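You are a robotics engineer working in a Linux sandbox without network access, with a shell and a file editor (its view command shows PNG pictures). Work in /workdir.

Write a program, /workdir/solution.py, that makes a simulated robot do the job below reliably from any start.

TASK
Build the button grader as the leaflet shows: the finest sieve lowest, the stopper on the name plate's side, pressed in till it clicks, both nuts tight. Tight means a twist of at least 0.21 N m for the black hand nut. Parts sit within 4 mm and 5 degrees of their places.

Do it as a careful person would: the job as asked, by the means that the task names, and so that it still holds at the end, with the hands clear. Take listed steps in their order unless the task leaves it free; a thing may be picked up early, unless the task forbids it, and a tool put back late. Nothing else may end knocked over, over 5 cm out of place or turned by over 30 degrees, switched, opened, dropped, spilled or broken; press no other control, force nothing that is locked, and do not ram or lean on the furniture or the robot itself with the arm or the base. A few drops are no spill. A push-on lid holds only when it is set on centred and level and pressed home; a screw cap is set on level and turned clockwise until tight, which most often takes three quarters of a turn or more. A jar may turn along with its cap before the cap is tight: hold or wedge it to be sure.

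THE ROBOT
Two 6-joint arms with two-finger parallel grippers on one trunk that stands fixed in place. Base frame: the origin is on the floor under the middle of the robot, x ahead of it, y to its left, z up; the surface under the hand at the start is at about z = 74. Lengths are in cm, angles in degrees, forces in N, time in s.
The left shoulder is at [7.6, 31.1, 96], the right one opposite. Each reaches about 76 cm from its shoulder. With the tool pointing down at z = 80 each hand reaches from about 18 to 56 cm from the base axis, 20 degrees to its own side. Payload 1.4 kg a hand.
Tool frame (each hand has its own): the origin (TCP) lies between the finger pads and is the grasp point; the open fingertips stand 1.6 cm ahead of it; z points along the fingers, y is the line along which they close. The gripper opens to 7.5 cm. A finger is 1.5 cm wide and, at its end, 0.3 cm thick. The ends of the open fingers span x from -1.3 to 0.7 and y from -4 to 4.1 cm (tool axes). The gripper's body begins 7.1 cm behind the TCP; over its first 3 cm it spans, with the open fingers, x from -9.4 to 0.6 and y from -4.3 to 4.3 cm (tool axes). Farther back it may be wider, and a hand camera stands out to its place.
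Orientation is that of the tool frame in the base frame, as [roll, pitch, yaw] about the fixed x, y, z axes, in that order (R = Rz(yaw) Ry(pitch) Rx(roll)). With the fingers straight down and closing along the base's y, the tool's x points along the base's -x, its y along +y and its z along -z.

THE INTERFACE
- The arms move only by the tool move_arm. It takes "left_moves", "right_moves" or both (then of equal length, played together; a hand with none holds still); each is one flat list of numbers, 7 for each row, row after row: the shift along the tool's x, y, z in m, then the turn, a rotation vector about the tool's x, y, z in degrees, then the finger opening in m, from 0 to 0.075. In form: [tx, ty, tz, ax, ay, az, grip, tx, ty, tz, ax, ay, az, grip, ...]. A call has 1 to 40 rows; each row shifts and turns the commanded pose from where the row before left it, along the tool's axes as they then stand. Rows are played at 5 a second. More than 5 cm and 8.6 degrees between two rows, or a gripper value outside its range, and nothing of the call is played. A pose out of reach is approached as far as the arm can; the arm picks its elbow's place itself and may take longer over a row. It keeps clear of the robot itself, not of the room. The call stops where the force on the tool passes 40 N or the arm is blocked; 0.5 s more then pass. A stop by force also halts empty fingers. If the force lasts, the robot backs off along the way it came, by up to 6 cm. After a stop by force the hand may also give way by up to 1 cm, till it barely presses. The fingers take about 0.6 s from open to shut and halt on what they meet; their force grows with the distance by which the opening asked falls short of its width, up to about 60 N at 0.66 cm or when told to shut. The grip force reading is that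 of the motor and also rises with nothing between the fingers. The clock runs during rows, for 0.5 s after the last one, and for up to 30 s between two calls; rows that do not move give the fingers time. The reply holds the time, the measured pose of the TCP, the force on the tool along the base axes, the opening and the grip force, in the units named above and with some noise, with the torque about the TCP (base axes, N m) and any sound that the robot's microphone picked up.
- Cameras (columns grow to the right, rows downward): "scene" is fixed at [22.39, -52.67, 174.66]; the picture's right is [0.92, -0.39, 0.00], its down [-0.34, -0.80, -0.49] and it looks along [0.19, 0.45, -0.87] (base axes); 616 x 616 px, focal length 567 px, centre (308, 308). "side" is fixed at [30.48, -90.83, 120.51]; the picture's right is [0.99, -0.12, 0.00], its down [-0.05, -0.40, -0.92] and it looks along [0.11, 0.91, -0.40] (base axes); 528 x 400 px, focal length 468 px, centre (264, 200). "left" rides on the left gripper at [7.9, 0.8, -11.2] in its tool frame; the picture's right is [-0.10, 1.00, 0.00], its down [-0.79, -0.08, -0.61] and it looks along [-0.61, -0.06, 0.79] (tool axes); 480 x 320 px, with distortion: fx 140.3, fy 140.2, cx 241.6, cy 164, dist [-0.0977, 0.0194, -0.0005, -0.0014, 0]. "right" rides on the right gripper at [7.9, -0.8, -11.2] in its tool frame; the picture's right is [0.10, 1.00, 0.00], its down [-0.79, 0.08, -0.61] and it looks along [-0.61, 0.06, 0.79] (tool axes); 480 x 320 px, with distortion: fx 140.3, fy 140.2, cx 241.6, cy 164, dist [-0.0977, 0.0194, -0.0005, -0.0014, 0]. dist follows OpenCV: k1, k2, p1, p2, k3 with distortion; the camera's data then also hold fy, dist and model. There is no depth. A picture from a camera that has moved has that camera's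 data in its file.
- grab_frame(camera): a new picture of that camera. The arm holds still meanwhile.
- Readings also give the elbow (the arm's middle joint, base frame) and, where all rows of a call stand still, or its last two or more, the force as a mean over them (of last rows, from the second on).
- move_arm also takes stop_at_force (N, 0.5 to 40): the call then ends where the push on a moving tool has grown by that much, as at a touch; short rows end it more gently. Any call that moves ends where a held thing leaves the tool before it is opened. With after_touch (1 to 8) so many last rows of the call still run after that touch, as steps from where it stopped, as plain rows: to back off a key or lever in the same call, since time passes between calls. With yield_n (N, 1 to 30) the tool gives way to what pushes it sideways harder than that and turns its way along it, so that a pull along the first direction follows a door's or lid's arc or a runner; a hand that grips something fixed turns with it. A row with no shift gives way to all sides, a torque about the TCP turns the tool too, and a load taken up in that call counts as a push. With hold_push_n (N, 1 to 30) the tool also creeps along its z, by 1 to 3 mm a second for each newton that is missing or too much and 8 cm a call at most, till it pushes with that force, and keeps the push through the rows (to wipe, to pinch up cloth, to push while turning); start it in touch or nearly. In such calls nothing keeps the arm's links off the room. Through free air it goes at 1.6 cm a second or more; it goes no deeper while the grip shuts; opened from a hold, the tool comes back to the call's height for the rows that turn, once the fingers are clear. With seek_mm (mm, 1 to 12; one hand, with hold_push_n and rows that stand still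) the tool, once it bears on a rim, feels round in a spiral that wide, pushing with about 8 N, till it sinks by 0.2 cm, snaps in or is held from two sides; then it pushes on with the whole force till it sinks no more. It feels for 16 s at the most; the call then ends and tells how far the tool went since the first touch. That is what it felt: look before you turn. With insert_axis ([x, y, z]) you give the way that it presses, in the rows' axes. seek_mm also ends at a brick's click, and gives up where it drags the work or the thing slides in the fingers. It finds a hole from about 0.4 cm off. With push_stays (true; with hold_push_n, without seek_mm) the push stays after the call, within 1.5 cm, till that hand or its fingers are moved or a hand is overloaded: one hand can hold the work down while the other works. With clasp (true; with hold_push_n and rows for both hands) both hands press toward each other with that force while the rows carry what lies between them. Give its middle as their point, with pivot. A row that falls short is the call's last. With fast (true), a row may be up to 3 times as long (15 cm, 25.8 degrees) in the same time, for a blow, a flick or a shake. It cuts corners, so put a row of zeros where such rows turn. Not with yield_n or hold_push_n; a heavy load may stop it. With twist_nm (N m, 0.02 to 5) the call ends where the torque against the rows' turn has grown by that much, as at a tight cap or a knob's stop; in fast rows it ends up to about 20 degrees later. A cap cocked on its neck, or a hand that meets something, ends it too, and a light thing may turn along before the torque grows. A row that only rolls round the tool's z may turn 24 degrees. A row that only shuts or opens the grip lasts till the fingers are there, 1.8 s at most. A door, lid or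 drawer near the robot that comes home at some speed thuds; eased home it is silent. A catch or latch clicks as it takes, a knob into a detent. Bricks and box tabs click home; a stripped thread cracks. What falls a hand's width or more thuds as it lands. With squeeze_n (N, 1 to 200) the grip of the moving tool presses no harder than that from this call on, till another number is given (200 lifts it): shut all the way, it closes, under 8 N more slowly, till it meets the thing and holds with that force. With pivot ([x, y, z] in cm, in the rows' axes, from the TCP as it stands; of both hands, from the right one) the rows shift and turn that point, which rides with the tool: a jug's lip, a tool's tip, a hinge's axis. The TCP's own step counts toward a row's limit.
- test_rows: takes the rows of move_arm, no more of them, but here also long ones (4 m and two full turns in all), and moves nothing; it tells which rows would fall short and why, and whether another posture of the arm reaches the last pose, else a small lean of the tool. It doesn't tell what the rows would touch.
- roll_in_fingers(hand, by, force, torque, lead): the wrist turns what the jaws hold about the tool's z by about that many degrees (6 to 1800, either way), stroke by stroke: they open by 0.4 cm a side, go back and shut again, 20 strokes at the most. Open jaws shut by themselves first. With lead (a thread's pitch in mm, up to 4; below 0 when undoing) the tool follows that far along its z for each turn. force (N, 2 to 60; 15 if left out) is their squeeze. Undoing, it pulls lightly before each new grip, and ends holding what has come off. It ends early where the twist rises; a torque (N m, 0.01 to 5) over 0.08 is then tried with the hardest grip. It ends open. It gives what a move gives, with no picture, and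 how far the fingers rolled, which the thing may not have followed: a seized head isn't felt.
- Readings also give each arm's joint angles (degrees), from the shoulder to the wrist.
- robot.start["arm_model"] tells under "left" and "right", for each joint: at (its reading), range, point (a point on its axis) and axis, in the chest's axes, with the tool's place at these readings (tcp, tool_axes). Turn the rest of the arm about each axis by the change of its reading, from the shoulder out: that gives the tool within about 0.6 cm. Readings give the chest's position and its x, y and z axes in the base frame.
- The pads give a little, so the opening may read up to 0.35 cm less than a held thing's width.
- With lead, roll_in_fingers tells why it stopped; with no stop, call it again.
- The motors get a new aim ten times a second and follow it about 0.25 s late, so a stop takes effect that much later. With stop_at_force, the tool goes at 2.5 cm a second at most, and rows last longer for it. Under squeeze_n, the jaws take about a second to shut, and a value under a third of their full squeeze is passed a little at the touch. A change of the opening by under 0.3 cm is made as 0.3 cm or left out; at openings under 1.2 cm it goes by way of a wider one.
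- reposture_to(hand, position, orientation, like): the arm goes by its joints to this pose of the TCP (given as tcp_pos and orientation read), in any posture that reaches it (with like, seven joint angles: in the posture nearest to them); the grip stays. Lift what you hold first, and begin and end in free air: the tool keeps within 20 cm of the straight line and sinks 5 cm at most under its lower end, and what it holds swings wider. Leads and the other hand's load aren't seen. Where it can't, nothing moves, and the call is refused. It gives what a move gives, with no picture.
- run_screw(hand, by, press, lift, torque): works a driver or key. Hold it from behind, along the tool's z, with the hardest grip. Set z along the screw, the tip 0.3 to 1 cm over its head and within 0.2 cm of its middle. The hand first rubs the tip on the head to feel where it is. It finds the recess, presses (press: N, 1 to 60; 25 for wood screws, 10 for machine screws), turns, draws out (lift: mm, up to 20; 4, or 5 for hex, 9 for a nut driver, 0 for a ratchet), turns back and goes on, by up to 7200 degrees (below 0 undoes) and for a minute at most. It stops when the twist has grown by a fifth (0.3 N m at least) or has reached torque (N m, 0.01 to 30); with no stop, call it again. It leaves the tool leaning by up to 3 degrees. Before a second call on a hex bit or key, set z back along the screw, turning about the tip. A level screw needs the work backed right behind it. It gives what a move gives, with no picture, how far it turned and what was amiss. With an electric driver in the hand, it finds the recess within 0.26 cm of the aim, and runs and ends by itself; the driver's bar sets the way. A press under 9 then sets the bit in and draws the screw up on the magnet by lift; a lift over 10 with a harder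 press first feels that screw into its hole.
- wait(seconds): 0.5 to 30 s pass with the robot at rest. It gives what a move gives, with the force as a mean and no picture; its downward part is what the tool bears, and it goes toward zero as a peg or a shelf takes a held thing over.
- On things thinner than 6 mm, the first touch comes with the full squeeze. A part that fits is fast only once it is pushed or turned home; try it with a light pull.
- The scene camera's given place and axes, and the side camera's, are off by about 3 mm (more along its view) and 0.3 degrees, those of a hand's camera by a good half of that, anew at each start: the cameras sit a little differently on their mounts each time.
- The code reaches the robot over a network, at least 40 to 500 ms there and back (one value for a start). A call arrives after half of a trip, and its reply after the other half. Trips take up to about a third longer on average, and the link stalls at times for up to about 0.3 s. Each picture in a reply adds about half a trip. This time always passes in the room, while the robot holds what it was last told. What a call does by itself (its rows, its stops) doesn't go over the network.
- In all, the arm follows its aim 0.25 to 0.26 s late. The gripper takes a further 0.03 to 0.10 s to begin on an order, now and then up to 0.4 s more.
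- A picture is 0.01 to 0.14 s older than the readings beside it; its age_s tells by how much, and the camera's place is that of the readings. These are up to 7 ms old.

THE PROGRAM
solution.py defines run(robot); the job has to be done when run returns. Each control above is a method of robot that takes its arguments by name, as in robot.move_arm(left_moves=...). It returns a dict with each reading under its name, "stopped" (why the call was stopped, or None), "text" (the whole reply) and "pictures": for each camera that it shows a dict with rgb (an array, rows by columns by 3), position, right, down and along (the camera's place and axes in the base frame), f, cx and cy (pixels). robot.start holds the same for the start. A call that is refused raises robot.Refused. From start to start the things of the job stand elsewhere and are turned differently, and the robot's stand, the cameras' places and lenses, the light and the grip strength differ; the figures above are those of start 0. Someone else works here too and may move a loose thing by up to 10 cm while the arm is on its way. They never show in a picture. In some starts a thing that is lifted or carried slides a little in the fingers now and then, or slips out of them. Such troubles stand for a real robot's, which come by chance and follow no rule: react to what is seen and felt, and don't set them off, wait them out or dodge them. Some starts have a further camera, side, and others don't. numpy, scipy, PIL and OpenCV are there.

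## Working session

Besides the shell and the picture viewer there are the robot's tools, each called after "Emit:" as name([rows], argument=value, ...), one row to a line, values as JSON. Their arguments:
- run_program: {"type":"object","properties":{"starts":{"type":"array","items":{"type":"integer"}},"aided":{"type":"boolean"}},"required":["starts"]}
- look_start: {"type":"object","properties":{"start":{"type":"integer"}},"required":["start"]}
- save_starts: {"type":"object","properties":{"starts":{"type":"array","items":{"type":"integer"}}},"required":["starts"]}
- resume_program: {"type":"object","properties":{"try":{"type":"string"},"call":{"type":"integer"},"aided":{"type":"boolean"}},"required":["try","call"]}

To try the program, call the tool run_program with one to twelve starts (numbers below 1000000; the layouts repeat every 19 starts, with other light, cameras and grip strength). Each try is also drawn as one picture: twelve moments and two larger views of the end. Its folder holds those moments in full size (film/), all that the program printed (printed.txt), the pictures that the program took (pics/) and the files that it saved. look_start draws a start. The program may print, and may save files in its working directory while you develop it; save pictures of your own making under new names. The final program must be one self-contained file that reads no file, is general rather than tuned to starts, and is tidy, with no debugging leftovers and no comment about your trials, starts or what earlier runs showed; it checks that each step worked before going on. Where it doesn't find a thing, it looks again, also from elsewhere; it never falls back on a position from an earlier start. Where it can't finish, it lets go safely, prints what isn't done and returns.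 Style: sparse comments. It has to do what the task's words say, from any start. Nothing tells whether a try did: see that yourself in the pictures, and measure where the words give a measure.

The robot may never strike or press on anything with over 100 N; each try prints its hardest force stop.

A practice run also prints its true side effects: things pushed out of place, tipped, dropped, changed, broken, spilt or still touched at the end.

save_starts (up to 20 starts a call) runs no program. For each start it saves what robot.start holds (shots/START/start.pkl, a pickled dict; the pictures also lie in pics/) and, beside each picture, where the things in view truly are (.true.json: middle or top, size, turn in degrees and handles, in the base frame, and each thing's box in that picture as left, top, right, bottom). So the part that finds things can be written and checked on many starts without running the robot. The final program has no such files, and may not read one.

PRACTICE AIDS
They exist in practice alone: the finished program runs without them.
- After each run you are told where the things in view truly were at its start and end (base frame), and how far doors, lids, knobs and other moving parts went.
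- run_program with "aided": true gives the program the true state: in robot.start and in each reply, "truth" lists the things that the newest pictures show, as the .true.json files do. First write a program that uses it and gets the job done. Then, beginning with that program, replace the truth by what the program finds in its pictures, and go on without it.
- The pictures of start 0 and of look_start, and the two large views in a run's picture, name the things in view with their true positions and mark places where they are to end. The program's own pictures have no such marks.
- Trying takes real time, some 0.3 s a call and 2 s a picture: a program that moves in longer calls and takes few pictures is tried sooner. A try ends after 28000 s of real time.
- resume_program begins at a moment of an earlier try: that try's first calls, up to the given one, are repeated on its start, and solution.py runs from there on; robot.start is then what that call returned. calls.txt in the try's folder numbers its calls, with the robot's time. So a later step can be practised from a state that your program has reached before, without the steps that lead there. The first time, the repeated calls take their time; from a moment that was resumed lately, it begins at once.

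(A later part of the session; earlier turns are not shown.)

```bash
cd /workdir; cat src/j_parts.py
```

```text
# ---------------------------------------------------------------- picking and placing

SEATS = [(kind, pose((0, 0, 3.3 + PITCH * k))) for k, kind in enumerate(TRAYS)] \
    + [("lid", pose((0, 0, 18.3))), ("stopper", pose((0, HOLE_Y, 18.85))), ("bar", pose((0, 0, ROD_SHOULDER)))] \
    + [(kind, pose((s * ROD_X, 0, z))) for kind, z in (("buffer", 22.7), ("nut", 23.7)) for s in (1, -1)]
# Heights over its seat: where a part that is out of line is stopped, and below which it has surely entered.
ENTRY = dict(dict.fromkeys(TRAYS + ("lid",), (0.5, 0.25)), stopper=(0.8, 0.6), bar=(3.2, 2.85), buffer=(2.0, 1.65), nut=(1.0, 0.84))
TRIALS = [(0, 0), (0, 0), (1, 1), (-1, -1), (-1, 1), (1, -1)]
HOVER = 4.5
CORNERS = np.array([(1, 1), (1, -1), (-1, 1), (-1, -1)])
# How a held thing may give in the fingers, along and about the tool's axes.
SLIDE = np.array([0.1, 0.03, 0.1, 0.3, 1.5, 0.3])
Move = collections.namedtuple("Move", "cost arm pick place")


def spread(thing, shift, lean, turn, height=None):
    return np.array([shift, shift, shift if height is None else height, lean, lean, turn * (thing.shape.radius > 3)])


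def seen(support, least=0.3):
    wanted, got = support
    return got > least * wanted + 1


def gap_under(thing, G):
    """How far the highest part of a thing is over its place."""
    off = inv(G) @ thing.W
    return off[2, 3] + np.abs(off[2, :2]) @ thing.shape.high[:2] * (thing.shape.radius > 3)


def tipped(corner, offset, height, lean):
    """A tray or lid over its seat with one corner of its foot lowest, and shifted toward that corner."""
    pivot, axis = np.r_[4.8 * corner, 0], unit(np.cross(UP, np.r_[corner, 0]))
    return pose(pivot + np.r_[offset * corner, height], rot(lean * axis)) @ pose(-pivot)


def cheapest(options):
    return min((entry[0] for entry in options.values()), default=np.inf)


def best_move(picks, places):
    moves = [Move(picks[key][0] + places[key][0], key[0], picks[key][1], places[key][1]) for key in picks if key in places]
    return min(moves, key=lambda move: move.cost, default=Move(np.inf, None, None, None))


class Handler(Mover):
    def __init__(self, robot):
        super().__init__(robot)
        self.base, self.built, self.came_from = None, [], None

    @property
    def loose(self):
        return [thing for thing in self.world.things if thing.parent is None and thing is not self.base]

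    def goal(self, kind, seat):
        """A part's seat, shifted toward the middle of the part that it nests in."""
        under = [thing for thing in self.built if thing.kind in TRAYS + ("lid",)]
        if not under or kind not in TRAYS + ("lid", "stopper"):
            return self.base.W @ seat
        T = under[-1].T
        return self.base.W @ flat(*T[:2, 3], 0, 0.6 * yaw_of(T)) @ seat

    def options(self, kind, W, things, rise=HOVER, turning=False, skews=(0,)):
        """The ways in which either hand can hold a thing at W."""
        found = {}
        for arm in self.arms.values():
            planner = Planner(self.world, arm, things, False)
            costs = planner.stroke_costs(W, rise) if turning else planner.grasp_costs(kind, W, rise, skews)
            found.update({(arm, family): entry for family, entry in costs.items()})
        return found

    def pick_options(self, thing):
        found = self.options(thing.kind, thing.W, self.others(thing))
        if cheapest(found) > 7 and thing.shape.radius > 3:
            found = self.options(thing.kind, thing.W, self.others(thing), skews=(0, 12, -12, 24, -24))
        return found

    def seat_options(self, kind, G, things):
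        if kind == "stopper":
            things = [Body(thing.W, kind="handle") if thing.kind == "lid" else thing for thing in things]
        return self.options(kind, G, things, ENTRY[kind][0] + 1.0, kind == "nut")

    def others(self, thing):
        return [other for other in self.world.things if other is not thing]

    def spots(self, thing, things, count):
        """Free places on the table, most of them where both hands reach."""
        planner, random, found = Planner(self.world, self.arms["left"], things, False), np.random.default_rng(len(self.built)), []
        for attempt in range(1500):
            centre = thing.W[:2, 3] if attempt % 3 == 2 else (36, 0)
            W = flat(*random.normal(centre, np.array([7, 12]) * (1 + attempt / 500)), TABLE, random.uniform(0, 360))
            if 22 < W[0, 3] < 62 and planner.clear(thing.kind, W):
                found.append(W)
                if len(found) == count:
                    break
        return found

    def best_detour(self, thing, picks, places, later=(), keep_free=()):
        """The best place at which to set a thing down on its way, with the move that takes it there."""
        things, best = self.others(thing), (np.inf, None, None)
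        for k, W in enumerate(self.spots(thing, things + list(keep_free), 40)):
            here = self.options(thing.kind, W, things + list(later))
            first = best_move(picks, here)
            onward = best_move(here, places).cost if places else cheapest(here)
            cost = first.cost + min(onward, 40 + 0.3 * norm(W[:2, 3] - (36, 0)))
            if cost < best[0]:
                best = (cost, first, W)
            if k >= 12 and best[0] < cheapest(picks) + 12:
                break
        return best

    def sight(self, arm, thing, sigma, *cameras):
        """Measures a thing anew; returns its support."""
        self.belief.loosen(thing, sigma)
        return self.world.look(arm.name, *cameras)[1][thing]

    def lose(self, thing, why):
        self.world.things.remove(thing)
        raise Trouble(f"the {thing.kind} {why}")

    def pick(self, thing, move):
        """Takes a thing, whose axes are first renamed to suit the grasp at its goal."""
        arm, grasp, world = move.arm, move.place, self.world
        approach = askew(grasp.T, move.pick.skew)
        world.hang(thing, None, thing.W @ move.pick.T @ inv(grasp.T), spread(thing, 0.15, 0.1, 0.6, 0.02))
        self.rest(world.other(arm))
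        arm.failed.append(coordinates(thing.W @ approach))
        self.travel(arm, over(thing.W @ approach, HOVER), move.pick.opening)
        for height in (2.3, 0):
            if not seen(self.sight(arm, thing, spread(thing, 0.05, 0, 0.2, 0))) or height and world.has_rival(thing):
                self.lose(thing, "is not where it was")
            self.reach(arm, over(thing.W @ approach, height), 0.12 + 0.04 * height)
        self.grip(arm, 0, 6 if thing.kind == "buffer" else 200)
        if abs(arm.width - grasp.width) > 0.4:
            self.lose(thing, "was not gripped")
        thing.T = thing.W @ approach @ inv(grasp.T)
        self.sight(arm, thing, spread(thing, 0.15, 0.15, 1.8, 0.015) * (1 + abs(move.pick.skew) / 10))
        arm.held, self.came_from = thing, thing.W
        world.hang(thing, arm.hand, thing.W, spread(thing, 0.06, 1.0, 0.7))
        arm.failed.pop()
        arm.unsettle(2)
        self.withdraw(arm, HOVER - 0.5)
        self.check_hold(arm)

    def check_hold(self, arm, *cameras, share=1.0):
        """Measures how the held thing lies in the fingers."""
        thing, world = arm.held, self.world
        if arm.width < 0.4:
            arm.held = None
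            self.lose(thing, "has slipped out")
        self.belief.loosen(thing, share * SLIDE, about=arm.hand)
        views, support = world.look(arm.name, *cameras)
        if share == 1 and not seen(support[thing], 0.6):
            own, twin = Belief(), Body(thing.T, arm.hand, thing.kind)
            own.reset(twin, np.zeros(6))
            own.loosen(twin, 4 * SLIDE, about=arm.hand)
            wanted, got = own.fit(views, [twin], self.others(thing) + [twin, arm.hand], WIDE)[twin]
            if got > support[thing][1] + 0.2 * wanted:
                thing.T = twin.T
                self.belief.loosen(thing, 2 * SLIDE, about=arm.hand)
                support = self.belief.fit(views, world.things, world.scene, NARROW)
        return support[thing]

    def carry(self, arm, G, height):
        self.travel(arm, raised(G, height) @ inv(arm.held.T))
        self.check_hold(arm, "scene")

    def let_go(self, arm, parent):
        thing, arm.held = arm.held, None
        self.world.hang(thing, parent, thing.W, spread(thing, 0.08, 0.6, 0.8))
        self.grip(arm, min(arm.width + 1.7, 7.5))
        arm.unsettle(2)

    def withdraw(self, arm, height=3.2):
        self.slide(arm, (over if arm.place[2] < SHELF_TOP else raised)(arm.hand.W, height), 0.5)

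    def set_down(self, arm, W):
        thing = arm.held
        self.carry(arm, W, 3)
        self.reach(arm, raised(W, 0.7) @ inv(thing.T), 0.25)
        self.slide(arm, raised(W, -0.15) @ inv(thing.T), 0.2, False)
        self.let_go(arm, None)
        self.world.hang(thing, None, flat(*thing.W[:2, 3], TABLE, yaw_of(thing.W)), spread(thing, 0.2, 0.1, 1.5, 0.02))
        self.withdraw(arm)
        if not seen(self.sight(arm, thing, np.zeros(6))):
            self.lose(thing, "did not stay where it was set down")

    def plan_fetch(self, kind, seat, detours=0):
        """The cost of bringing a part to its seat, the part, the first move and, if it goes by the table, the place."""
        parts = [thing for thing in self.loose if thing.kind == kind]
        places = self.seat_options(kind, self.goal(kind, seat), self.others(parts[0]))
        picks = {thing: self.pick_options(thing) for thing in parts}
        thing = min(parts, key=lambda part: (best_move(picks[part], places).cost, cheapest(picks[part])))
        move = best_move(picks[thing], places)
        if move.cost > cheapest(picks[thing]) + cheapest(places) + 5 + 4 * detours:
            cost, first, W = self.best_detour(thing, picks[thing], places)
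            if cost + 3 < move.cost:
                return cost, thing, first, W
        return move.cost, thing, move, None

    def fetch(self, kind, seat, plan):
        for detours in range(1, 5):
            _, thing, move, W = plan
            if not move.arm:
                break
            self.pick(thing, move)
            if W is None:
                return move.arm
            self.set_down(move.arm, W)
            plan = self.plan_fetch(kind, seat, detours)
        raise Trouble(f"found no way to bring the {kind} to its seat")

    def wiggle(self, arm, G, radius, turn, rows=24):
        """Leads the held thing round a place in a dying spiral."""
        k = np.arange(rows + 1)
        ways = np.c_[radius * np.cos(0.8 * k), radius * np.sin(0.8 * k), 0 * k, turn * np.sin(1.15 * k)] * (1 - k[:, None] / rows)
        self.play({arm: [arm.angles(G @ flat(*way) @ inv(arm.held.T)) for way in ways]}, False)

    def centre(self, arm, seat):
        """Works the stack into line by its top part, which the hand holds."""
        stack = [thing for thing in self.built if thing.kind in TRAYS + ("lid",)]
        for _ in range(3):
            worst = max([thing.T[:2, 3] for thing in stack] + [(inv(self.base.W @ seat) @ arm.held.W)[:2, 3]], key=norm)
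            if norm(worst) < 0.26:
                break
            for share in (-0.06 * len(stack), 0.05):
                G = self.base.W @ flat(*share * np.clip(worst / 0.25, -1, 1), 0) @ seat
                way = unit((G - arm.held.W)[:3, 3] * (1, 1, 0))
                for push in (0.5, 1.5, 3, 4.5, 6):
                    self.play({arm: [arm.angles(G @ inv(arm.held.T))] * 2}, False, push * way - 0.7 * UP)
                    if (G - arm.held.W)[:3, 3] @ way < 0.08:
                        break
            self.play({arm: [arm.linkage.q] * 2}, False)
            self.loosen_stack(0.15)
            self.check_hold(arm, "scene")

    def loosen_stack(self, shift):
        for thing in self.built:
            self.belief.loosen(thing, spread(thing, shift, 0, 4 * shift, 0))

    def nest(self, arm, seat):
        """Dips one corner of a tray or lid into the opening, draws it against both walls, and lays it level."""
        thing = arm.held

        def aim(*tip):
            return self.goal(thing.kind, seat) @ tipped(corner, *tip) @ inv(thing.T)

        self.carry(arm, self.goal(thing.kind, seat), 2.0)
        G, tried = self.goal(thing.kind, seat), np.zeros(4)
        for _ in range(6):
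            stages = [np.array([G @ tipped(corner, *tip) @ inv(thing.T) for corner in CORNERS])
                      for tip in ((-0.3, 1.2, 4.5), (0.25, 0.1, 4.5))]
            costs = np.minimum(Planner(self.world, arm).pose_costs(arm.width, *stages), 30)
            k = np.argmin(costs + tried + 5 * CORNERS @ (inv(self.base.W) @ G)[:2, 3])
            corner, tried[k] = CORNERS[k], tried[k] + 3
            for _ in range(3):
                self.reach(arm, aim(-0.35, 1.1, 4.5))
                self.check_hold(arm, "scene", share=0.3)
                if arm.trim(aim(-0.35, 1.1, 4.5), EVEN)[1] < 0.25:
                    break
            self.slide(arm, aim(-0.35, 0.0, 4.5), 0.15, False)
            way = [aim(*tip) for tip in ((0.25, 0.0, 4.5), (0.25, -0.15, 2), (0.2, -0.25, 0), (0, -0.2, 0))]
            self.play({arm: arm.route(np.repeat(coordinates(np.array(way)), 2, 0), 0.15)}, False)
            for wiggled in (False, True):
                self.loosen_stack(0.05)
                self.check_hold(arm, "scene")
                if gap_under(thing, self.goal(thing.kind, seat)) < 0.3:
                    return self.centre(arm, seat)
                if not wiggled:
                    self.wiggle(arm, raised(self.goal(thing.kind, seat), -0.15), 0.4, 2.5)
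            self.slide(arm, raised(arm.hand.W, 1.4), 0.3)
        raise Trouble(f"the {thing.kind} would not go in")

    def enter(self, arm, seat):
        """Lines the held part up in free air and lowers it; where it lands on a rim, feels round and tries close by."""
        thing = arm.held
        blocked, entered = ENTRY[thing.kind]
        weights = (1, 1, 0.4, 0.05, 0.05, 0.16 if thing.kind == "bar" else 0.02)

        def aim(height):
            return raised(self.goal(thing.kind, seat), height) @ flat(*0.12 * np.array(trial), 0, 0)

        self.carry(arm, self.goal(thing.kind, seat), blocked + 1.2)
        for trial in TRIALS:
            for _ in range(4):
                self.reach(arm, aim(blocked + 0.5) @ inv(thing.T), 0.07, weights)
                self.check_hold(arm, share=0.3)
                if arm.trim(aim(blocked + 0.5) @ inv(thing.T), weights)[1] < 0.12:
                    break
            q = arm.trim(aim(entered - 0.35) @ inv(thing.T), weights)[0]
            self.play({arm: np.linspace(arm.linkage.q, q, 5)[1:]}, False)
            for wiggled in (False, True):
                self.check_hold(arm, share=0.3)
                if gap_under(thing, self.goal(thing.kind, seat)) < entered:
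                    return
                if not wiggled:
                    self.wiggle(arm, aim(entered - 0.2), 0.3, 1.2)
            self.slide(arm, aim(blocked + 0.9) @ inv(thing.T), 0.3, False)
        raise Trouble(f"the {thing.kind} would not go in")

    def seated(self, thing, seat):
        G = self.goal(thing.kind, seat)
        off = inv(G) @ thing.W
        turned = thing.shape.radius > 3 and abs(yaw_of(off)) > 3
        return gap_under(thing, G) < (0.25 if thing.kind in TRAYS + ("lid",) else 0.55) and norm(off[:2, 3]) < 0.4 and not turned
```

```bash
cd /workdir; cat src/k_base.py src/l_job.py
```

```text
# ---------------------------------------------------------------- drawing the base near

GYRATION, DRAG = 10.0, 6.0
PULLS = np.array([(s, length * np.cos(a), length * np.sin(a)) for s in (1, -1) for length in (4, 8)
                  for a in np.radians(np.arange(0, 360, 30))])
# Heading off the line toward the other rod, and tilt, of a hand that takes a rod low down.
ROD_GRASPS = np.array(list(itertools.product(range(-66, 67, 22), (63, 72))), float)
ROD_HEIGHT = 8.5


def flats(B):
    """Poses on the table from an array of x, y and yaw."""
    return tool_poses(np.stack(np.broadcast_arrays(B[..., 0], B[..., 1], TABLE, B[..., 2], 0, 0), -1)) * (-1, 1, -1, 1)


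def dragged(B, pulls, steps=4):
    """The places that a base slides through while one of its rods is pulled."""
    way = [B]
    for _ in range(steps):
        turn = np.radians(way[-1][..., 2])
        lever = ROD_X * pulls[..., :1] * np.stack([-np.sin(turn), np.cos(turn)], -1)
        step = pulls[..., 1:] / steps
        spin = (lever * step).sum(-1, keepdims=True) / (GYRATION ** 2 + ROD_X ** 2)
        way.append(way[-1] + np.concatenate([step - spin * lever, np.degrees(spin)], -1))
    return np.stack(np.broadcast_arrays(*way), -2)


def rod_grasps(B, end):
    """Tool poses that hold the rod at one end of a base."""
    B, end = B[..., None, :], np.asarray(end)[..., None]
    turn = np.radians(B[..., 2])
    return tool_poses(np.stack(np.broadcast_arrays(
        B[..., 0] + end * ROD_X * np.cos(turn), B[..., 1] + end * ROD_X * np.sin(turn), TABLE + ROD_HEIGHT,
        B[..., 2] + 90 + 90 * end + ROD_GRASPS[:, 0], ROD_GRASPS[:, 1], 0), -1))


def intrusion(B, P):
    """How deep the deepest of the points lies inside each base's outline."""
    W = flats(B)
    local = np.einsum("...ni,...ij->...nj", P[:, :2] - W[..., None, :2, 3], W[..., :2, :2])
    return (SHAPES["base"].high[:2] - np.abs(local)).min(-1).max(-1)


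class Hauler(Handler):
    def top_cost(self, B):
        """How awkward the bar and the nuts would be with the base at each place."""
        W, arms = flats(B), self.arms.values()
        options = [grasp for grasp in grasps("bar") if grasp.family[0] in (10, 20, 30, 40) and grasp.family[1] in (-2, 0)]
        T = raised(W, ROD_SHOULDER + 4.2)[:, None] @ np.array([grasp.T for grasp in options])
        q = np.array([arm.rough_angles(T) for arm in arms])
        bar = 6 * shortfall(slack(q), 0, 14) + np.square(q[..., 4:] / (55, 100)).sum(-1) + [grasp.cost for grasp in options]
        cost = np.minimum(bar.min((0, 2)), 12) + 0.06 * np.abs(B[:, 1] - np.median([thing.W[1, 3] for thing in self.loose]))
        for end in (1, -1):
            rod = W[:, :2, 3] + end * ROD_X * W[:, :2, 0]
            away = np.min([norm(rod - arm.origin[:2, 3]) for arm in arms], 0)
            cost += np.clip(away - 43, 0, 4) ** 2 / 8 + np.maximum(away - 47, 0) + np.maximum(33 - away, 0)
        return cost + sum(self.shadow_cost(W, thing) for thing in self.loose if thing.kind not in TRAYS)

    def shadow_cost(self, W, thing):
        """How much the base would be in the way of an arm that reaches low for a far part."""
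        berths = [np.zeros(len(W))]
        for arm in self.arms.values():
            line = (thing.W - arm.origin)[:2, 3]
            posts = np.array([W[:, :2, 3] + end * ROD_X * W[:, :2, 0] for end in (1, 0, -1)]) - arm.origin[:2, 3]
            apart = norm(posts - np.clip(posts @ line / (line @ line), 0, 1)[..., None] * line) - [[0], [6.5], [0]]
            berths.append(apart.min(0) + np.maximum(58 - norm(line), 0) - np.maximum(norm(line) - 68, 0) * 3)
        return 2 * np.clip((8.5 - np.max(berths, 0)) / 3, 0, 2) ** 2

    def plan_pulls(self, banned):
        """A beam search for the pulls that bring the base well within reach; returns them with the places passed."""
        start = np.array([*self.base.W[:2, 3], yaw_of(self.base.W)])
        outline = np.array([(x, y, 0, 1) for x in (-11.5, -4, 4, 11.5) for y in (-7, 0, 7)]).T
        parts = [apply(thing.W, thing.shape.points[thing.shape.rank < 20 / len(thing.shape.rank)]) for thing in self.loose]
        B, effort, hits, pulls = start[None], np.zeros(1), np.zeros((1, len(parts)), bool), np.zeros((1, 0), int)
        best = (self.top_cost(B)[0] - 1, pulls[0])
        for level in range(6):
            before, pull = np.divmod(np.arange(len(B) * len(PULLS)), len(PULLS))
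            way = dragged(B[before], PULLS[pull])[:, ::2]
            margin = lookup(self.world.table, np.swapaxes(flats(way) @ outline, -1, -2)).min(-1)
            T = rod_grasps(way[:, ::2], PULLS[pull, :1])
            ease = np.max([slack(arm.rough_angles(T)).min(1) for arm in self.arms.values()], (0, 2))
            keep = (margin[:, 1:].min(1) >= np.minimum(margin[:, 0], 3)) & (ease > 4) & ~(np.isin(pull, banned) & (level == 0))
            if not keep.any():
                break
            before, pull, way = before[keep], pull[keep], way[keep]
            hits = hits[before] | np.array([intrusion(way[:, 1:], P).max(1) > -1.5 for P in parts]).T
            B, pulls = way[:, -1], np.c_[pulls[before], pull]
            effort = effort[before] + 0.3 + 0.03 * norm(PULLS[pull, 1:]) + shortfall(ease[keep], 3, 12)
            total = self.top_cost(B) + effort + 0.8 * hits.sum(1)
            order = np.argsort(total)
            order = order[np.sort(np.unique((B[order] / (2.5, 2.5, 12)).round(), axis=0, return_index=True)[1])[:30]]
            if total[order[0]] < best[0]:
                best = (total[order[0]], pulls[order[0]])
            B, effort, hits, pulls = B[order], effort[order], hits[order], pulls[order]
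        places = [start]
        for pull in best[1]:
            places += list(dragged(places[-1], PULLS[pull])[1:])
        return best[1], np.array(places)

    def stand_ins(self, B):
        base = Body(flats(B), kind="base")
        return [base] + [Body(thing.T, base, thing.kind) for thing in self.built]

    def pull(self, pull, way):
        """Takes a rod low down and draws it; returns False where no hand can."""
        ends = rod_grasps(way[[0, -1]], pull[0])
        back = ends[0].copy()
        back[:, :2, 3] -= 4.5 * unit(back[:, :2, 2])
        costs = {arm: Planner(self.world, arm, neighbour=False).pose_costs(3.4, ends[0], back)
                 + Planner(self.world, arm, self.loose, False).pose_costs(3.4, ends[1]) for arm in self.arms.values()}
        arm = min(costs, key=lambda arm: costs[arm].min())
        k, base = costs[arm].argmin(), self.base
        if np.isinf(costs[arm][k]):
            return False
        grasp, ready = inv(base.W) @ ends[0][k], inv(base.W) @ back[k]
        self.rest(self.world.other(arm))
        self.travel(arm, base.W @ ready, 3.4)
        if not seen(self.sight(arm, base, spread(base, 0.05, 0, 0.2, 0))):
            raise Trouble("the base is not where it was")
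        self.reach(arm, base.W @ ready, 0.3)
        self.reach(arm, base.W @ grasp, 0.2)
        self.grip(arm, 0, 35)
        if abs(arm.width - 1.35) > 0.4:
            raise Trouble("the rod was not gripped")
        lead = arm.lead.copy()
        for B in way[1:]:
            arm.unsettle(2)
            self.play({arm: arm.route([coordinates(flats(B) @ grasp)], 0.25)}, force=DRAG * unit(np.r_[pull[1:], 0]))
            W = arm.hand.W @ inv(grasp)
            rod = apply(W, (pull[0] * ROD_X, 0, ROD_HEIGHT))[:2] - apply(base.W, (pull[0] * ROD_X, 0, 0))[:2]
            now = dragged(np.array([*base.W[:2, 3], yaw_of(base.W)]), np.r_[pull[0], rod])[-1]
            self.world.hang(base, None, flats(now), spread(base, 0.4, 0.15, 3, 0.02))
            self.loosen_stack(0.05)
            self.world.look(arm.name, "scene")
        arm.lead = lead
        self.play({arm: [arm.linkage.q] * 3}, False)
        self.grip(arm, 3.4)
        self.slide(arm, shifted(arm.hand.W, np.r_[-4.5 * unit(arm.hand.W[:2, 2]), 0]))
        if not seen(self.sight(arm, base, spread(base, 0.2, 0.05, 1, 0), "scene")):
            raise Trouble("lost sight of the base")
        return True

    def draw_near(self):
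        """Walks the base, rod by rod, to where the hands can work on its top; parts in the way are set aside first."""
        banned = []
        for _ in range(30):
            pulls, way = self.plan_pulls(banned)
            if not len(pulls):
                return
            near = [thing for thing in self.loose if intrusion(way[1:5], apply(thing.W, thing.shape.points)).max() > -1.2]
            if near:
                thing = near[0]
                picks, later = self.pick_options(thing), self.stand_ins(way[-1])
                seat = next(seat for kind, seat in SEATS[len(self.built):] if kind == thing.kind)
                places = self.seat_options(thing.kind, later[0].W @ seat, later) if thing.kind == "bar" else {}
                _, move, W = self.best_detour(thing, picks, places, later, [Body(flats(B), kind="base") for B in way]) \
                    if picks else (0, None, None)
                if move:
                    self.pick(thing, move)
                    self.set_down(move.arm, W)
                    continue
            banned = [] if not near and self.pull(PULLS[pulls[0]], way[:5]) else banned + [pulls[0]]


# ---------------------------------------------------------------- the job

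THREAD = 0.125
TIGHT = 0.43


class Builder(Hauler):
    def __init__(self, robot):
        super().__init__(robot)
        self.clicked, self.begun, self.setbacks = False, None, 0

    def press(self, arm, T):
        """Pushes down on the stopper ever harder, till it clicks."""
        q = arm.angles(T)
        for push in range(3, 37, 3):
            self.play({arm: [q] * 2}, False, -push * UP)
            self.clicked = "snap" in self.reply["text"] or "click" in self.reply["text"]
            if self.clicked:
                break
        self.play({arm: [q] * (push // 3 + 2)}, False)

    def press_held(self, arm, seat):
        thing = arm.held
        self.play({arm: [arm.angles(self.goal("stopper", seat) @ inv(thing.T))] * 3}, False, -3 * UP)
        self.check_hold(arm, share=0.3)
        self.press(arm, self.goal("stopper", seat) @ inv(thing.T))
        self.loosen_stack(0.05)
        self.check_hold(arm, "scene", share=0.5)
        if self.clicked:
            self.centre(arm, seat)

    def press_with_tips(self, thing, seat):
        G = self.goal("stopper", seat)
        places = self.seat_options("stopper", G, self.others(thing))
        move = best_move(places, places)
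        if not move.arm:
            raise Trouble("no hand reaches the stopper")
        self.rest(self.world.other(move.arm))
        self.travel(move.arm, raised(G @ move.place.T, 3.5), 0.8)
        self.sight(move.arm, thing, spread(thing, 0.05, 0.5, 0))
        self.reach(move.arm, raised(G @ move.place.T, 1.8))
        self.press(move.arm, raised(G @ move.place.T, 1.15))
        self.withdraw(move.arm)
        return move.arm

    def turn(self, arm, nut, grasp, start, end, step=7, sink=0.0, free=False, **options):
        angles = np.linspace(start, end, int(abs(end - start) / step) + 2)[1:]
        self.play({arm: [arm.angles(raised(nut.W, -sink) @ flat(0, 0, 0, a) @ grasp) for a in angles]}, free, **options)

    def start_nut(self, arm, seat):
        """Turns the nut that the hand holds on its rod as far as the wrist goes."""
        nut, G = arm.held, self.goal("nut", seat)
        held = inv(nut.T)
        T = G @ flat(0, 0, gap_under(nut, G), yaw_of(inv(G) @ nut.W))
        for sweep in range(0, 120, 10):
            if slack(arm.angles(T @ flat(0, 0, 0, -sweep - 10) @ held)) < 3:
                break
        self.turn(arm, Body(T), held, 0, -sweep, 5, 0.25)

    def wind(self, arm, nut, grasp, at, end):
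        """Turns on in small steps while the nut resists; returns the angle reached and whether the nut is tight."""
        twists = [0.3, 0.3]
        while at > end - 4 and max(twists[-3:]) > 0.2:
            self.turn(arm, nut, grasp, at, at - 3, 1.5)
            at -= 3
            twists.append(arm.torque[2])
            if np.mean(twists[-2:]) > TIGHT and len(twists) > 3:
                return at, True
        return at, False

    def run_down(self, nut, seat):
        """Screws a nut down stroke by stroke and tightens it."""
        G = self.goal("nut", seat)
        self.world.hang(nut, self.base, G @ flat(0, 0, gap_under(nut, G)), spread(nut, 0.03, 0.3, 0, 0.06))
        strokes = self.options("nut", nut.W, self.others(nut), 0.3, True)
        if not strokes:
            raise Trouble("no hand can turn the nut")
        (arm, _), (_, grasp, sweep) = min(strokes.items(), key=lambda item: item[1][0])
        self.rest(self.world.other(arm))
        self.travel(arm, raised(nut.W @ grasp.T, 2), 4.4)
        for stroke in range(int(3600 / sweep)):
            if stroke % 4 == 0:
                self.belief.loosen(self.base, spread(self.base, 0.03, 0, 0.15, 0))
                if not seen(self.sight(arm, nut, spread(nut, 0, 0, 0, 0.04))):
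                    self.lose(nut, "is not on its rod")
            self.reach(arm, nut.W @ grasp.T, 0.22)
            arm.grip = 0
            self.turn(arm, nut, grasp.T, 0, -sweep, sink=0.1, twist_nm=0.25)
            at, tight = float(np.clip(wrap(yaw_of(inv(nut.W) @ arm.hand.W @ inv(grasp.T))), -sweep, 0)), False
            if self.reply["stopped"] or arm.torque[2] > 0.25:
                at, tight = self.wind(arm, nut, grasp.T, at, -sweep)
                self.turn(arm, nut, grasp.T, at, at + 2)
            nut.T = raised(nut.T, THREAD * at / 360)
            if tight:
                self.grip(arm, 4.4)
                self.withdraw(arm, 2)
                return arm
            arm.grip = 4.4
            self.turn(arm, nut, grasp.T, at, 0, free=True)
        raise Trouble("the nut did not come tight")

    def put_in(self, kind, seat):
        plan = self.plan_fetch(kind, seat)
        if kind in TRAYS and (plan[0] > 12 or self.setbacks > 1):
            self.draw_near()
            plan = self.plan_fetch(kind, seat)
        arm = self.fetch(kind, seat, plan)
        thing = arm.held
        (self.nest if kind in TRAYS + ("lid",) else self.enter)(arm, seat)
        if kind == "nut":
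            self.start_nut(arm, seat)
        elif kind == "stopper":
            self.press_held(arm, seat)
        elif kind in ("bar", "buffer"):
            self.slide(arm, raised(self.goal(kind, seat), -0.15) @ inv(thing.T), 0.3, False)
            self.check_hold(arm, share=0.5)
        self.let_go(arm, self.base)
        self.begun = thing
        self.withdraw(arm)
        return arm

    def install(self, kind, seat):
        """Puts the next part in, or goes on with one that is already there, and checks it."""
        arm = None if self.begun in self.world.things else self.put_in(kind, seat)
        thing = self.begun
        if kind == "nut":
            arm = self.run_down(thing, seat)
        elif kind == "stopper" and not self.clicked:
            arm = self.press_with_tips(thing, seat)
        support = self.sight(arm or self.arms["left"], thing, spread(thing, 0.03, 0.2, 0.2), "scene")
        self.begun = None
        if not (self.clicked if kind == "stopper" else seen(support, 0.1 if kind == "buffer" else 0.3) and self.seated(thing, seat)):
            self.world.hang(thing, None, thing.W, spread(thing, 0.1, 1, 1))
            raise Trouble(f"the {kind} does not sit in its place")
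        self.built.append(thing)

    def find_missing(self, wanted):
        """Looks for all missing things, and for those now wanted from ever more places."""
        world = self.world

        def missing():
            return [kind for kind, count in KIT.items() if len(world.all(kind)) < count]

        if missing():
            world.look("scene", *HANDS)
            world.search(missing(), 5)
        for place, arm in itertools.product(SURVEY, self.arms.values()):
            if not set(wanted) & set(missing()):
                return
            self.rest(world.other(arm))
            self.travel(arm, tool_poses(mirrored(arm, place)))
            world.look(arm.name, "scene")
            world.search(missing(), 4)
        if set(wanted) & set(missing()):
            raise Trouble("cannot find: " + ", ".join(missing()))

    def put_back(self, arm):
        thing = arm.held
        self.withdraw(arm, 4 if arm.place[2] > TABLE + 8 else 1)
        spots = self.spots(thing, self.others(thing), 60)
        T = np.reshape(spots, (-1, 4, 4)) @ inv(thing.T)
        costs = Planner(self.world, arm).pose_costs(arm.width + 1.7, T, over(T, 3))
        self.set_down(arm, spots[costs.argmin()] if np.isfinite(costs).any() else self.came_from)

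    def recover(self):
        """Empties the hands and draws them back; what they held is looked for anew."""
        for arm in self.arms.values():
            thing = arm.held
            if thing and arm.width > 0.4:
                self.put_back(arm)
            elif arm.grip == 0:
                self.grip(arm, min(arm.width + 2, 7.5))
            if thing in self.world.things:
                self.world.things.remove(thing)
            arm.held = None
            if norm(arm.place - mirrored(arm, REST)) > 6:
                self.withdraw(arm, 3)

    def step(self):
        kind, seat = SEATS[len(self.built)]
        self.find_missing(("base", kind))
        self.base = self.world.all("base")[0]
        if kind == "lid" and not self.begun:
            self.draw_near()
        self.install(kind, seat)

    def build(self):
        self.survey()
        while len(self.built) < len(SEATS):
            try:
                if self.setbacks:
                    self.recover()
                self.step()
                self.setbacks = 0
            except Trouble as trouble:
                print("Setback:", trouble)
                self.setbacks += 1
                if self.setbacks > 5:
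                    raise
        for arm in self.arms.values():
            self.rest(arm)
```

```bash
cd /workdir; cat my/dev.py my/dev2.py my/off.py my/res.sh my/lg.py my/ed.py
```

```text
# ---- dev hooks
import pickle, time, traceback, os
np.set_printoptions(precision=2,suppress=True,linewidth=200)
LOG=open('log.txt','a',buffering=1);T0=time.time();CALLS=[0]
def say(*a): print('%4.0f #%d'%(time.time()-T0,CALLS[0]),*a,file=LOG)
def draw(e,k=2):
    im=cv2.resize(e.view.rgb[:,:,::-1].astype(np.uint8),None,fx=k,fy=k,interpolation=cv2.INTER_CUBIC)
    if len(e.owner):
        W=np.array([b.W for b in e.bodies])[e.owner];uv=e.view.project(np.einsum('nij,nj->ni',W[:,:3,:3],e.local)+W[:,:3,3])
        for u,h in zip(uv,e.match): cv2.circle(im,tuple(int(round(((x+.5)*k-.5)*16)) for x in u),10,(0,255,0) if h>.5 else (0,255,255) if h>.15 else (0,0,255),-1,cv2.LINE_AA,4)
    return im
NAME={'grader base':'base','white catch pan':'white','wooden lid':'lid','cross bar':'bar','rubber buffer':'buffer','orange stopper':'stopper','black hand nut':'nut'}
class Proxy:
    def __init__(s,r): s.r=r;s.start=r.start;s.Refused=r.Refused;s.truth=None
    def __getattr__(s,n):
        f=getattr(s.r,n)
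        def g(**k):
            CALLS[0]+=1;o=f(**k)
            if o.get('truth'): s.truth=o['truth']
            if o.get('stopped'): say('STOPPED',o['stopped'])
            for l in o.get('text','').split('\n'):
                if n!='grab_frame' and not l.startswith(('clock','left_','right_','chest','left joints','right joints')): say('TEXT',l)
            return o
        return g
_look=World.look
def look(s,*n,**k):
    r=_look(s,*n,**k)
    if s.things and s.table is not None:
        for name,e in zip(n,s.belief.edges): cv2.imwrite('o%04d_%s.jpg'%(CALLS[0],name),draw(e),[cv2.IMWRITE_JPEG_QUALITY,88])
    return r
World.look=look
def true_rel(m,kind,near=None):
    """true centre of a thing in the true base's frame, yaw against the base, tilt"""
    tr=m.robot.truth or [];T=[t for t in tr if NAME.get(t['name'],t['name'].split()[0])==kind and 'box' not in t['name']]
    b=[t for t in tr if t['name']=='grader base']
    if b: m.tb=flat(*b[0]['centre'][:2],TABLE,b[0]['yaw'])
    if not T or not hasattr(m,'tb'): return None
    t=min(T,key=lambda t:norm(np.array(t['centre'])-near)) if near is not None else T[0]
    return apply(inv(m.tb),t['centre']),round(wrap(t['yaw']-yaw_of(m.tb)),1),t.get('tilt')
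def save_state(m,name):
    r=m.robot;m.robot=m.world.robot=None;v=m.world.views;m.world.views=v[-2:];e=m.belief.edges;m.belief.edges=None
    ids={id(s):k for k,s in SHAPES.items()}
    class P(pickle.Pickler):
        def persistent_id(s,o):
            if id(o) in ids: return ('shape',ids[id(o)])
            if isinstance(o,type) and globals().get(o.__name__) is o and o.__module__==Body.__module__: return ('class',o.__name__)
        def reducer_override(s,o):
            if type(o).__module__==Body.__module__ and not isinstance(o,(type,tuple)) and hasattr(o,'__dict__'): return (object.__new__,(type(o),),o.__dict__)
            return NotImplemented
    try: P(open(name+'.pkl','wb')).dump((CALLS[0],m.__dict__))
    except Exception as x: say('save failed',x)
    m.robot=m.world.robot=r;m.world.views=v;m.belief.edges=e;say('STATE',name)
def load_state(cls,robot,path):
    class U(pickle.Unpickler):
        def persistent_load(s,p): return SHAPES[p[1]] if p[0]=='shape' else globals()[p[1]]
    m=object.__new__(cls);CALLS[0],d=U(open(path,'rb')).load();m.__dict__.update(d);m.robot=m.world.robot=robot
    return m
def wrapm(cls,name,before=None,after=None):
    f=getattr(cls,name)
    def g(s,*a,**k):
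        if before: before(s,*a,**k)
        r=f(s,*a,**k)
        if after: after(s,r,*a,**k)
        return r
    setattr(cls,name,g)
def xy(T): return np.r_[T[:2,3],yaw_of(T)].round(1)
def tr(s,th):
    t=true_rel(s,th.kind,th.W[:3,3]+(0,0,th.shape.middle[2]))
    return '' if t is None else 'TRUE %s %s %s'%(t[0]-(0,0,th.shape.middle[2]),t[1],t[2])
def a_sight(s,r,arm,th,sigma,*c):
    rel=untwist(inv(s.base.W)@th.W) if th is not s.base else xy(th.W)
    say('  sight',th.kind,r.round(),'rel',rel,tr(s,th) if th is not s.base else xy(getattr(s,'tb',np.eye(4))),'hand' if arm.held is th else '', untwist(s.T0@th.T) if arm.held is th and hasattr(s,'T0') else '')
    if th is s.base: true_rel(s,'base')
wrapm(Handler,'sight',None,a_sight)
def b_pick(s,th,m): s.T0=m.place.T;say('pick',th.kind,xy(th.W),m.arm.name,'%.1f'%m.cost,m.pick.family)
wrapm(Handler,'pick',b_pick)
wrapm(Handler,'set_down',lambda s,a,W:say('set_down',xy(W)))
wrapm(Handler,'enter',lambda s,a,W:say('enter'),lambda s,r,a,W:(say('entered'),save_state(s,'in%d'%len(s.built))))
wrapm(Handler,'let_go',lambda s,a,p:say('let_go'))
wrapm(Handler,'best_detour',None,lambda s,r,*a:say('detour',a[0].kind,'%.1f'%r[0]))
wrapm(Hauler,'plan_pulls',None,lambda s,r,b:say('pulls',PULLS[r[0]].round().tolist(),r[1][0],r[1][-1],s.top_cost(r[1][[0,-1]])))
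wrapm(Hauler,'pull',None,lambda s,r,p,w:say('pulled',r,'wanted',w[-1],'got',xy(s.base.W)))
wrapm(Builder,'step',lambda s:(save_state(s,'step%d'%len(s.built)+('_%d'%s.setbacks if s.setbacks else '')),say('==',SEATS[len(s.built)][0])))
wrapm(Builder,'turn',None,lambda s,r,a,n,g,x,y,*p,**k:k.get('free') or say('  turn %.0f %.0f'%(x,y),a.torque,'lag',a.lag-a.lead[:,0],'h %.2f'%(n.W[2,3]-97.7)))
wrapm(Mover,'grip',None,lambda s,r,a,o,*k:o or say('  width',a.width))
wrapm(Handler,'check_hold',None,lambda s,r,arm,*a,**k:a_sight(s,r,arm,arm.held,0))
wrapm(Handler,'wiggle',lambda s,*a:say('wiggle'))
wrapm(Handler,'nest',lambda s,a,W:say('nest'),lambda s,r,a,W:say('nested'))
def b_reach(s,*a,**k): s.c0=CALLS[0]
def a_reach(s,r,arm,T,*a,**k): say('    reach',CALLS[0]-s.c0,'err',(arm.hand.W-T)[:3,3],'lead',*arm.lead.T)
wrapm(Mover,'reach',b_reach,a_reach)
def show_stack(s):
    t={x['name'].split()[0]:x for x in (s.robot.truth or []) if 'box' not in x['name']}
    if 'grader' not in t: return
    b=t['grader'];W=flat(*b['centre'][:2],TABLE,b['yaw']);n=[{'lid':'wooden'}.get(x.kind,x.kind) for x in s.built if x.kind in TRAYS+('lid',)]
    say('  stack true',xy(W),*[apply(inv(W),t[k]['centre'])[:2].round(1) for k in n if k in t],'est',*[x.T[:2,3].round(1) for x in s.built[:7]])
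wrapm(Hauler,'pull',None,lambda s,*a:show_stack(s))
wrapm(Handler,'centre',lambda s,*a:show_stack(s),lambda s,*a:show_stack(s))
wrapm(Handler,'centre',lambda s,*a:save_state(s,'cen%d'%len(s.built)))
def all_true(s):
    s.robot.grab_frame(camera='scene')
    say('  truth',*['%s %s %s/%s;'%(t['name'].split()[-1] if 'sieve' not in t['name'] else t['name'].split()[0],np.round(t['centre'],1).tolist(),t['yaw'],t.get('tilt')) for t in (s.robot.truth or []) if 'box' not in t['name'] and (t.get('tilt') or 0)>4])
_init=Trouble.__init__
def _t(s,*a): say('TROUBLE',*a);Exception.__init__(s,*a)
Trouble.__init__=_t
wrapm(Builder,'recover',lambda s:(save_state(s,'rec%d'%CALLS[0]),say('recover')))
wrapm(World,'search',None,lambda s,r,k,c:say('search',[x for x in KIT if len(s.all(x))<KIT[x]]))
import pickle,time,sys,glob,json
for f in sorted(glob.glob('/workdir/src/*.py')): exec(compile(open(f).read(),f,'exec'))
np.set_printoptions(precision=2,suppress=True,linewidth=170)
NAME={'grader base':'base','white catch pan':'white','wooden lid':'lid','cross bar':'bar','rubber buffer':'buffer','orange stopper':'stopper','black hand nut':'nut'}
def true_things(truths):
    o={}
    for truth in truths:
      for t in truth:
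        k=NAME.get(t['name'],t['name'].split()[0])
        if k in SHAPES and 'box' not in t['name']: o[(k,tuple(t['centre']))]=Body(flat(*t['centre'][:2],TABLE,t['yaw']),None,k)
    return list(o.values())
def draw(e,k=2):
    im=cv2.resize(e.view.rgb[:,:,::-1].astype(np.uint8),None,fx=k,fy=k,interpolation=cv2.INTER_CUBIC)
    if len(e.owner):
      W=np.array([b.W for b in e.bodies])[e.owner];uv=e.view.project(np.einsum('nij,nj->ni',W[:,:3,:3],e.local)+W[:,:3,3])
      for u,h in zip(uv,e.match):
        cv2.circle(im,tuple(int(round(((x+.5)*k-.5)*16)) for x in u),12,(0,255,0) if h>.5 else (0,255,255) if h>.15 else (0,0,255),-1,cv2.LINE_AA,4)
    return im
def load(k,run='007'): return pickle.load(open('/workdir/runs/%s_start%d/log.pkl'%(run,k),'rb'))
def truth_builder(k):
    class Rb: start=pickle.load(open('/workdir/shots/%d/start.pkl'%k,'rb'))
    m=Builder(Rb);w=m.world;tr=[json.load(open(f)) for f in glob.glob('/workdir/shots/%d/pics/*.true.json'%k)]
    w.things=true_things([t if isinstance(t,list) else t['things'] for t in tr])
    for b in w.things: w.belief.reset(b,FLAT)
    m.base=w.all('base')[0]
    return m
def load_state(path):
    class U(pickle.Unpickler):
        def persistent_load(s,p): return SHAPES[p[1]] if p[0]=='shape' else globals()[p[1]]
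    m=object.__new__(Builder);n,d=U(open(path,'rb')).load();m.__dict__.update(d)
    for a in m.arms.values(): a.__dict__.setdefault("failed",[])
    return m
def xy(T): return np.r_[T[:2,3],yaw_of(T)].round(1)
from PIL import Image
def picture(run,call,cam):
    calls=[int(l.split()[0]) for l in open('/workdir/runs/%s/calls.txt'%run) if 'grab_frame' in l]
    files=sorted((f for f in glob.glob('/workdir/runs/%s/pics/*.png'%run) if '/000_' not in f),key=lambda f:int(f.split('/')[-1].split('_')[0]))
    f=files[calls.index(call)][:-4];assert f.endswith(cam),f
    p=json.load(open(f+'.json'));p['rgb']=np.array(Image.open(f+'.png').convert('RGB'));return p
def put_arm(m,run,call,cam,width=None):
    """sets the arm to where it stood for that picture"""
    a=m.arms[cam];C=pose((7.9,0.8*a.side,-11.2),np.eye(3))
    st=pickle.load(open('/workdir/shots/0/start.pkl','rb'));C=inv(read_pose(st,cam))@camera_pose(st['pictures'][cam])
    T=camera_pose(picture(run,call,cam))@inv(C)
    a.read({cam+'_tcp_pos':T[:3,3],cam+'_orientation':Rotation.from_matrix(T[:3,:3]).as_euler('xyz',degrees=True),cam+'_gripper_width':width or a.width,cam+'_torque':[0,0,0]})
def fake_look(m,run,call,cam,width=None):
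    if cam in m.arms: put_arm(m,run,call,cam,width)
    class R:
        def grab_frame(camera): return {'pictures':{cam:picture(run,call,cam)}}
    m.world.robot=R
    return m.world.look(cam)
def frames_of(run):
    calls=[int(l.split()[0]) for l in open('/workdir/runs/%s/calls.txt'%run) if 'grab_frame' in l]
    files=sorted((f for f in glob.glob('/workdir/runs/%s/pics/*.png'%run) if '/000_' not in f),key=lambda f:int(f.split('/')[-1].split('_')[0]))
    return [(c,f.split('_')[-1][:-4]) for c,f in zip(calls,files)]
#!/bin/sh
# res.sh run state nbuilt : builds a resume program and prints the call number
D=$(ls -d /workdir/runs/$1* | head -1)
cat > /workdir/my/r2.py <<EOT
def run(robot):
    m=load_state(Builder,Proxy(robot),'$D/$2.pkl')
    try:
        ${4:-pass}
        while len(m.built)<$3: m.step()
        save_state(m,"end")
    except Exception: say(traceback.format_exc());print(traceback.format_exc()[-300:])
EOT
cd /workdir && ./mk.sh my/r2.py; basename $D; grep "STATE $2\$" $D/log.txt
import sys,re,glob
# lg.py run [exclude-regex] [from-call] [to-call]
f=sorted(glob.glob('/workdir/runs/%s*/log.txt'%sys.argv[1]))[0]
ex=sys.argv[2] if len(sys.argv)>2 else '^$';a=int(sys.argv[3]) if len(sys.argv)>3 else 0;b=int(sys.argv[4]) if len(sys.argv)>4 else 1e9
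n=0
for l in open(f):
    m=re.match(r' *\d+ #(\d+)',l)
    if m: n=int(m[1]);l=l[l.index('#'):]
    if re.search(ex,l) or not a<=n<=b or re.match(r'\s+[~^]+$',l): continue
    l=re.sub(r' +',' ',l.rstrip());l=l.replace('[ ','[').replace(' ]',']');l=re.sub(r'(?<!\d)0\.(?=\d)','.',l);l=re.sub(r'-?(?<!\d)0\.(?!\d)','0',l);l=re.sub(r'(\d)\.(?!\d)',r'\1',l)
    print(l[:200])
def sub(f,a,b):
    s=open(f).read();assert s.count(a)==1,(f,a,s.count(a));open(f,'w').write(s.replace(a,b))
def cut(f,a,b,new):
    s=open(f).read();i=s.index(a);j=s.index(b,i) if b else len(s);open(f,'w').write(s[:i]+new+s[j:])
```

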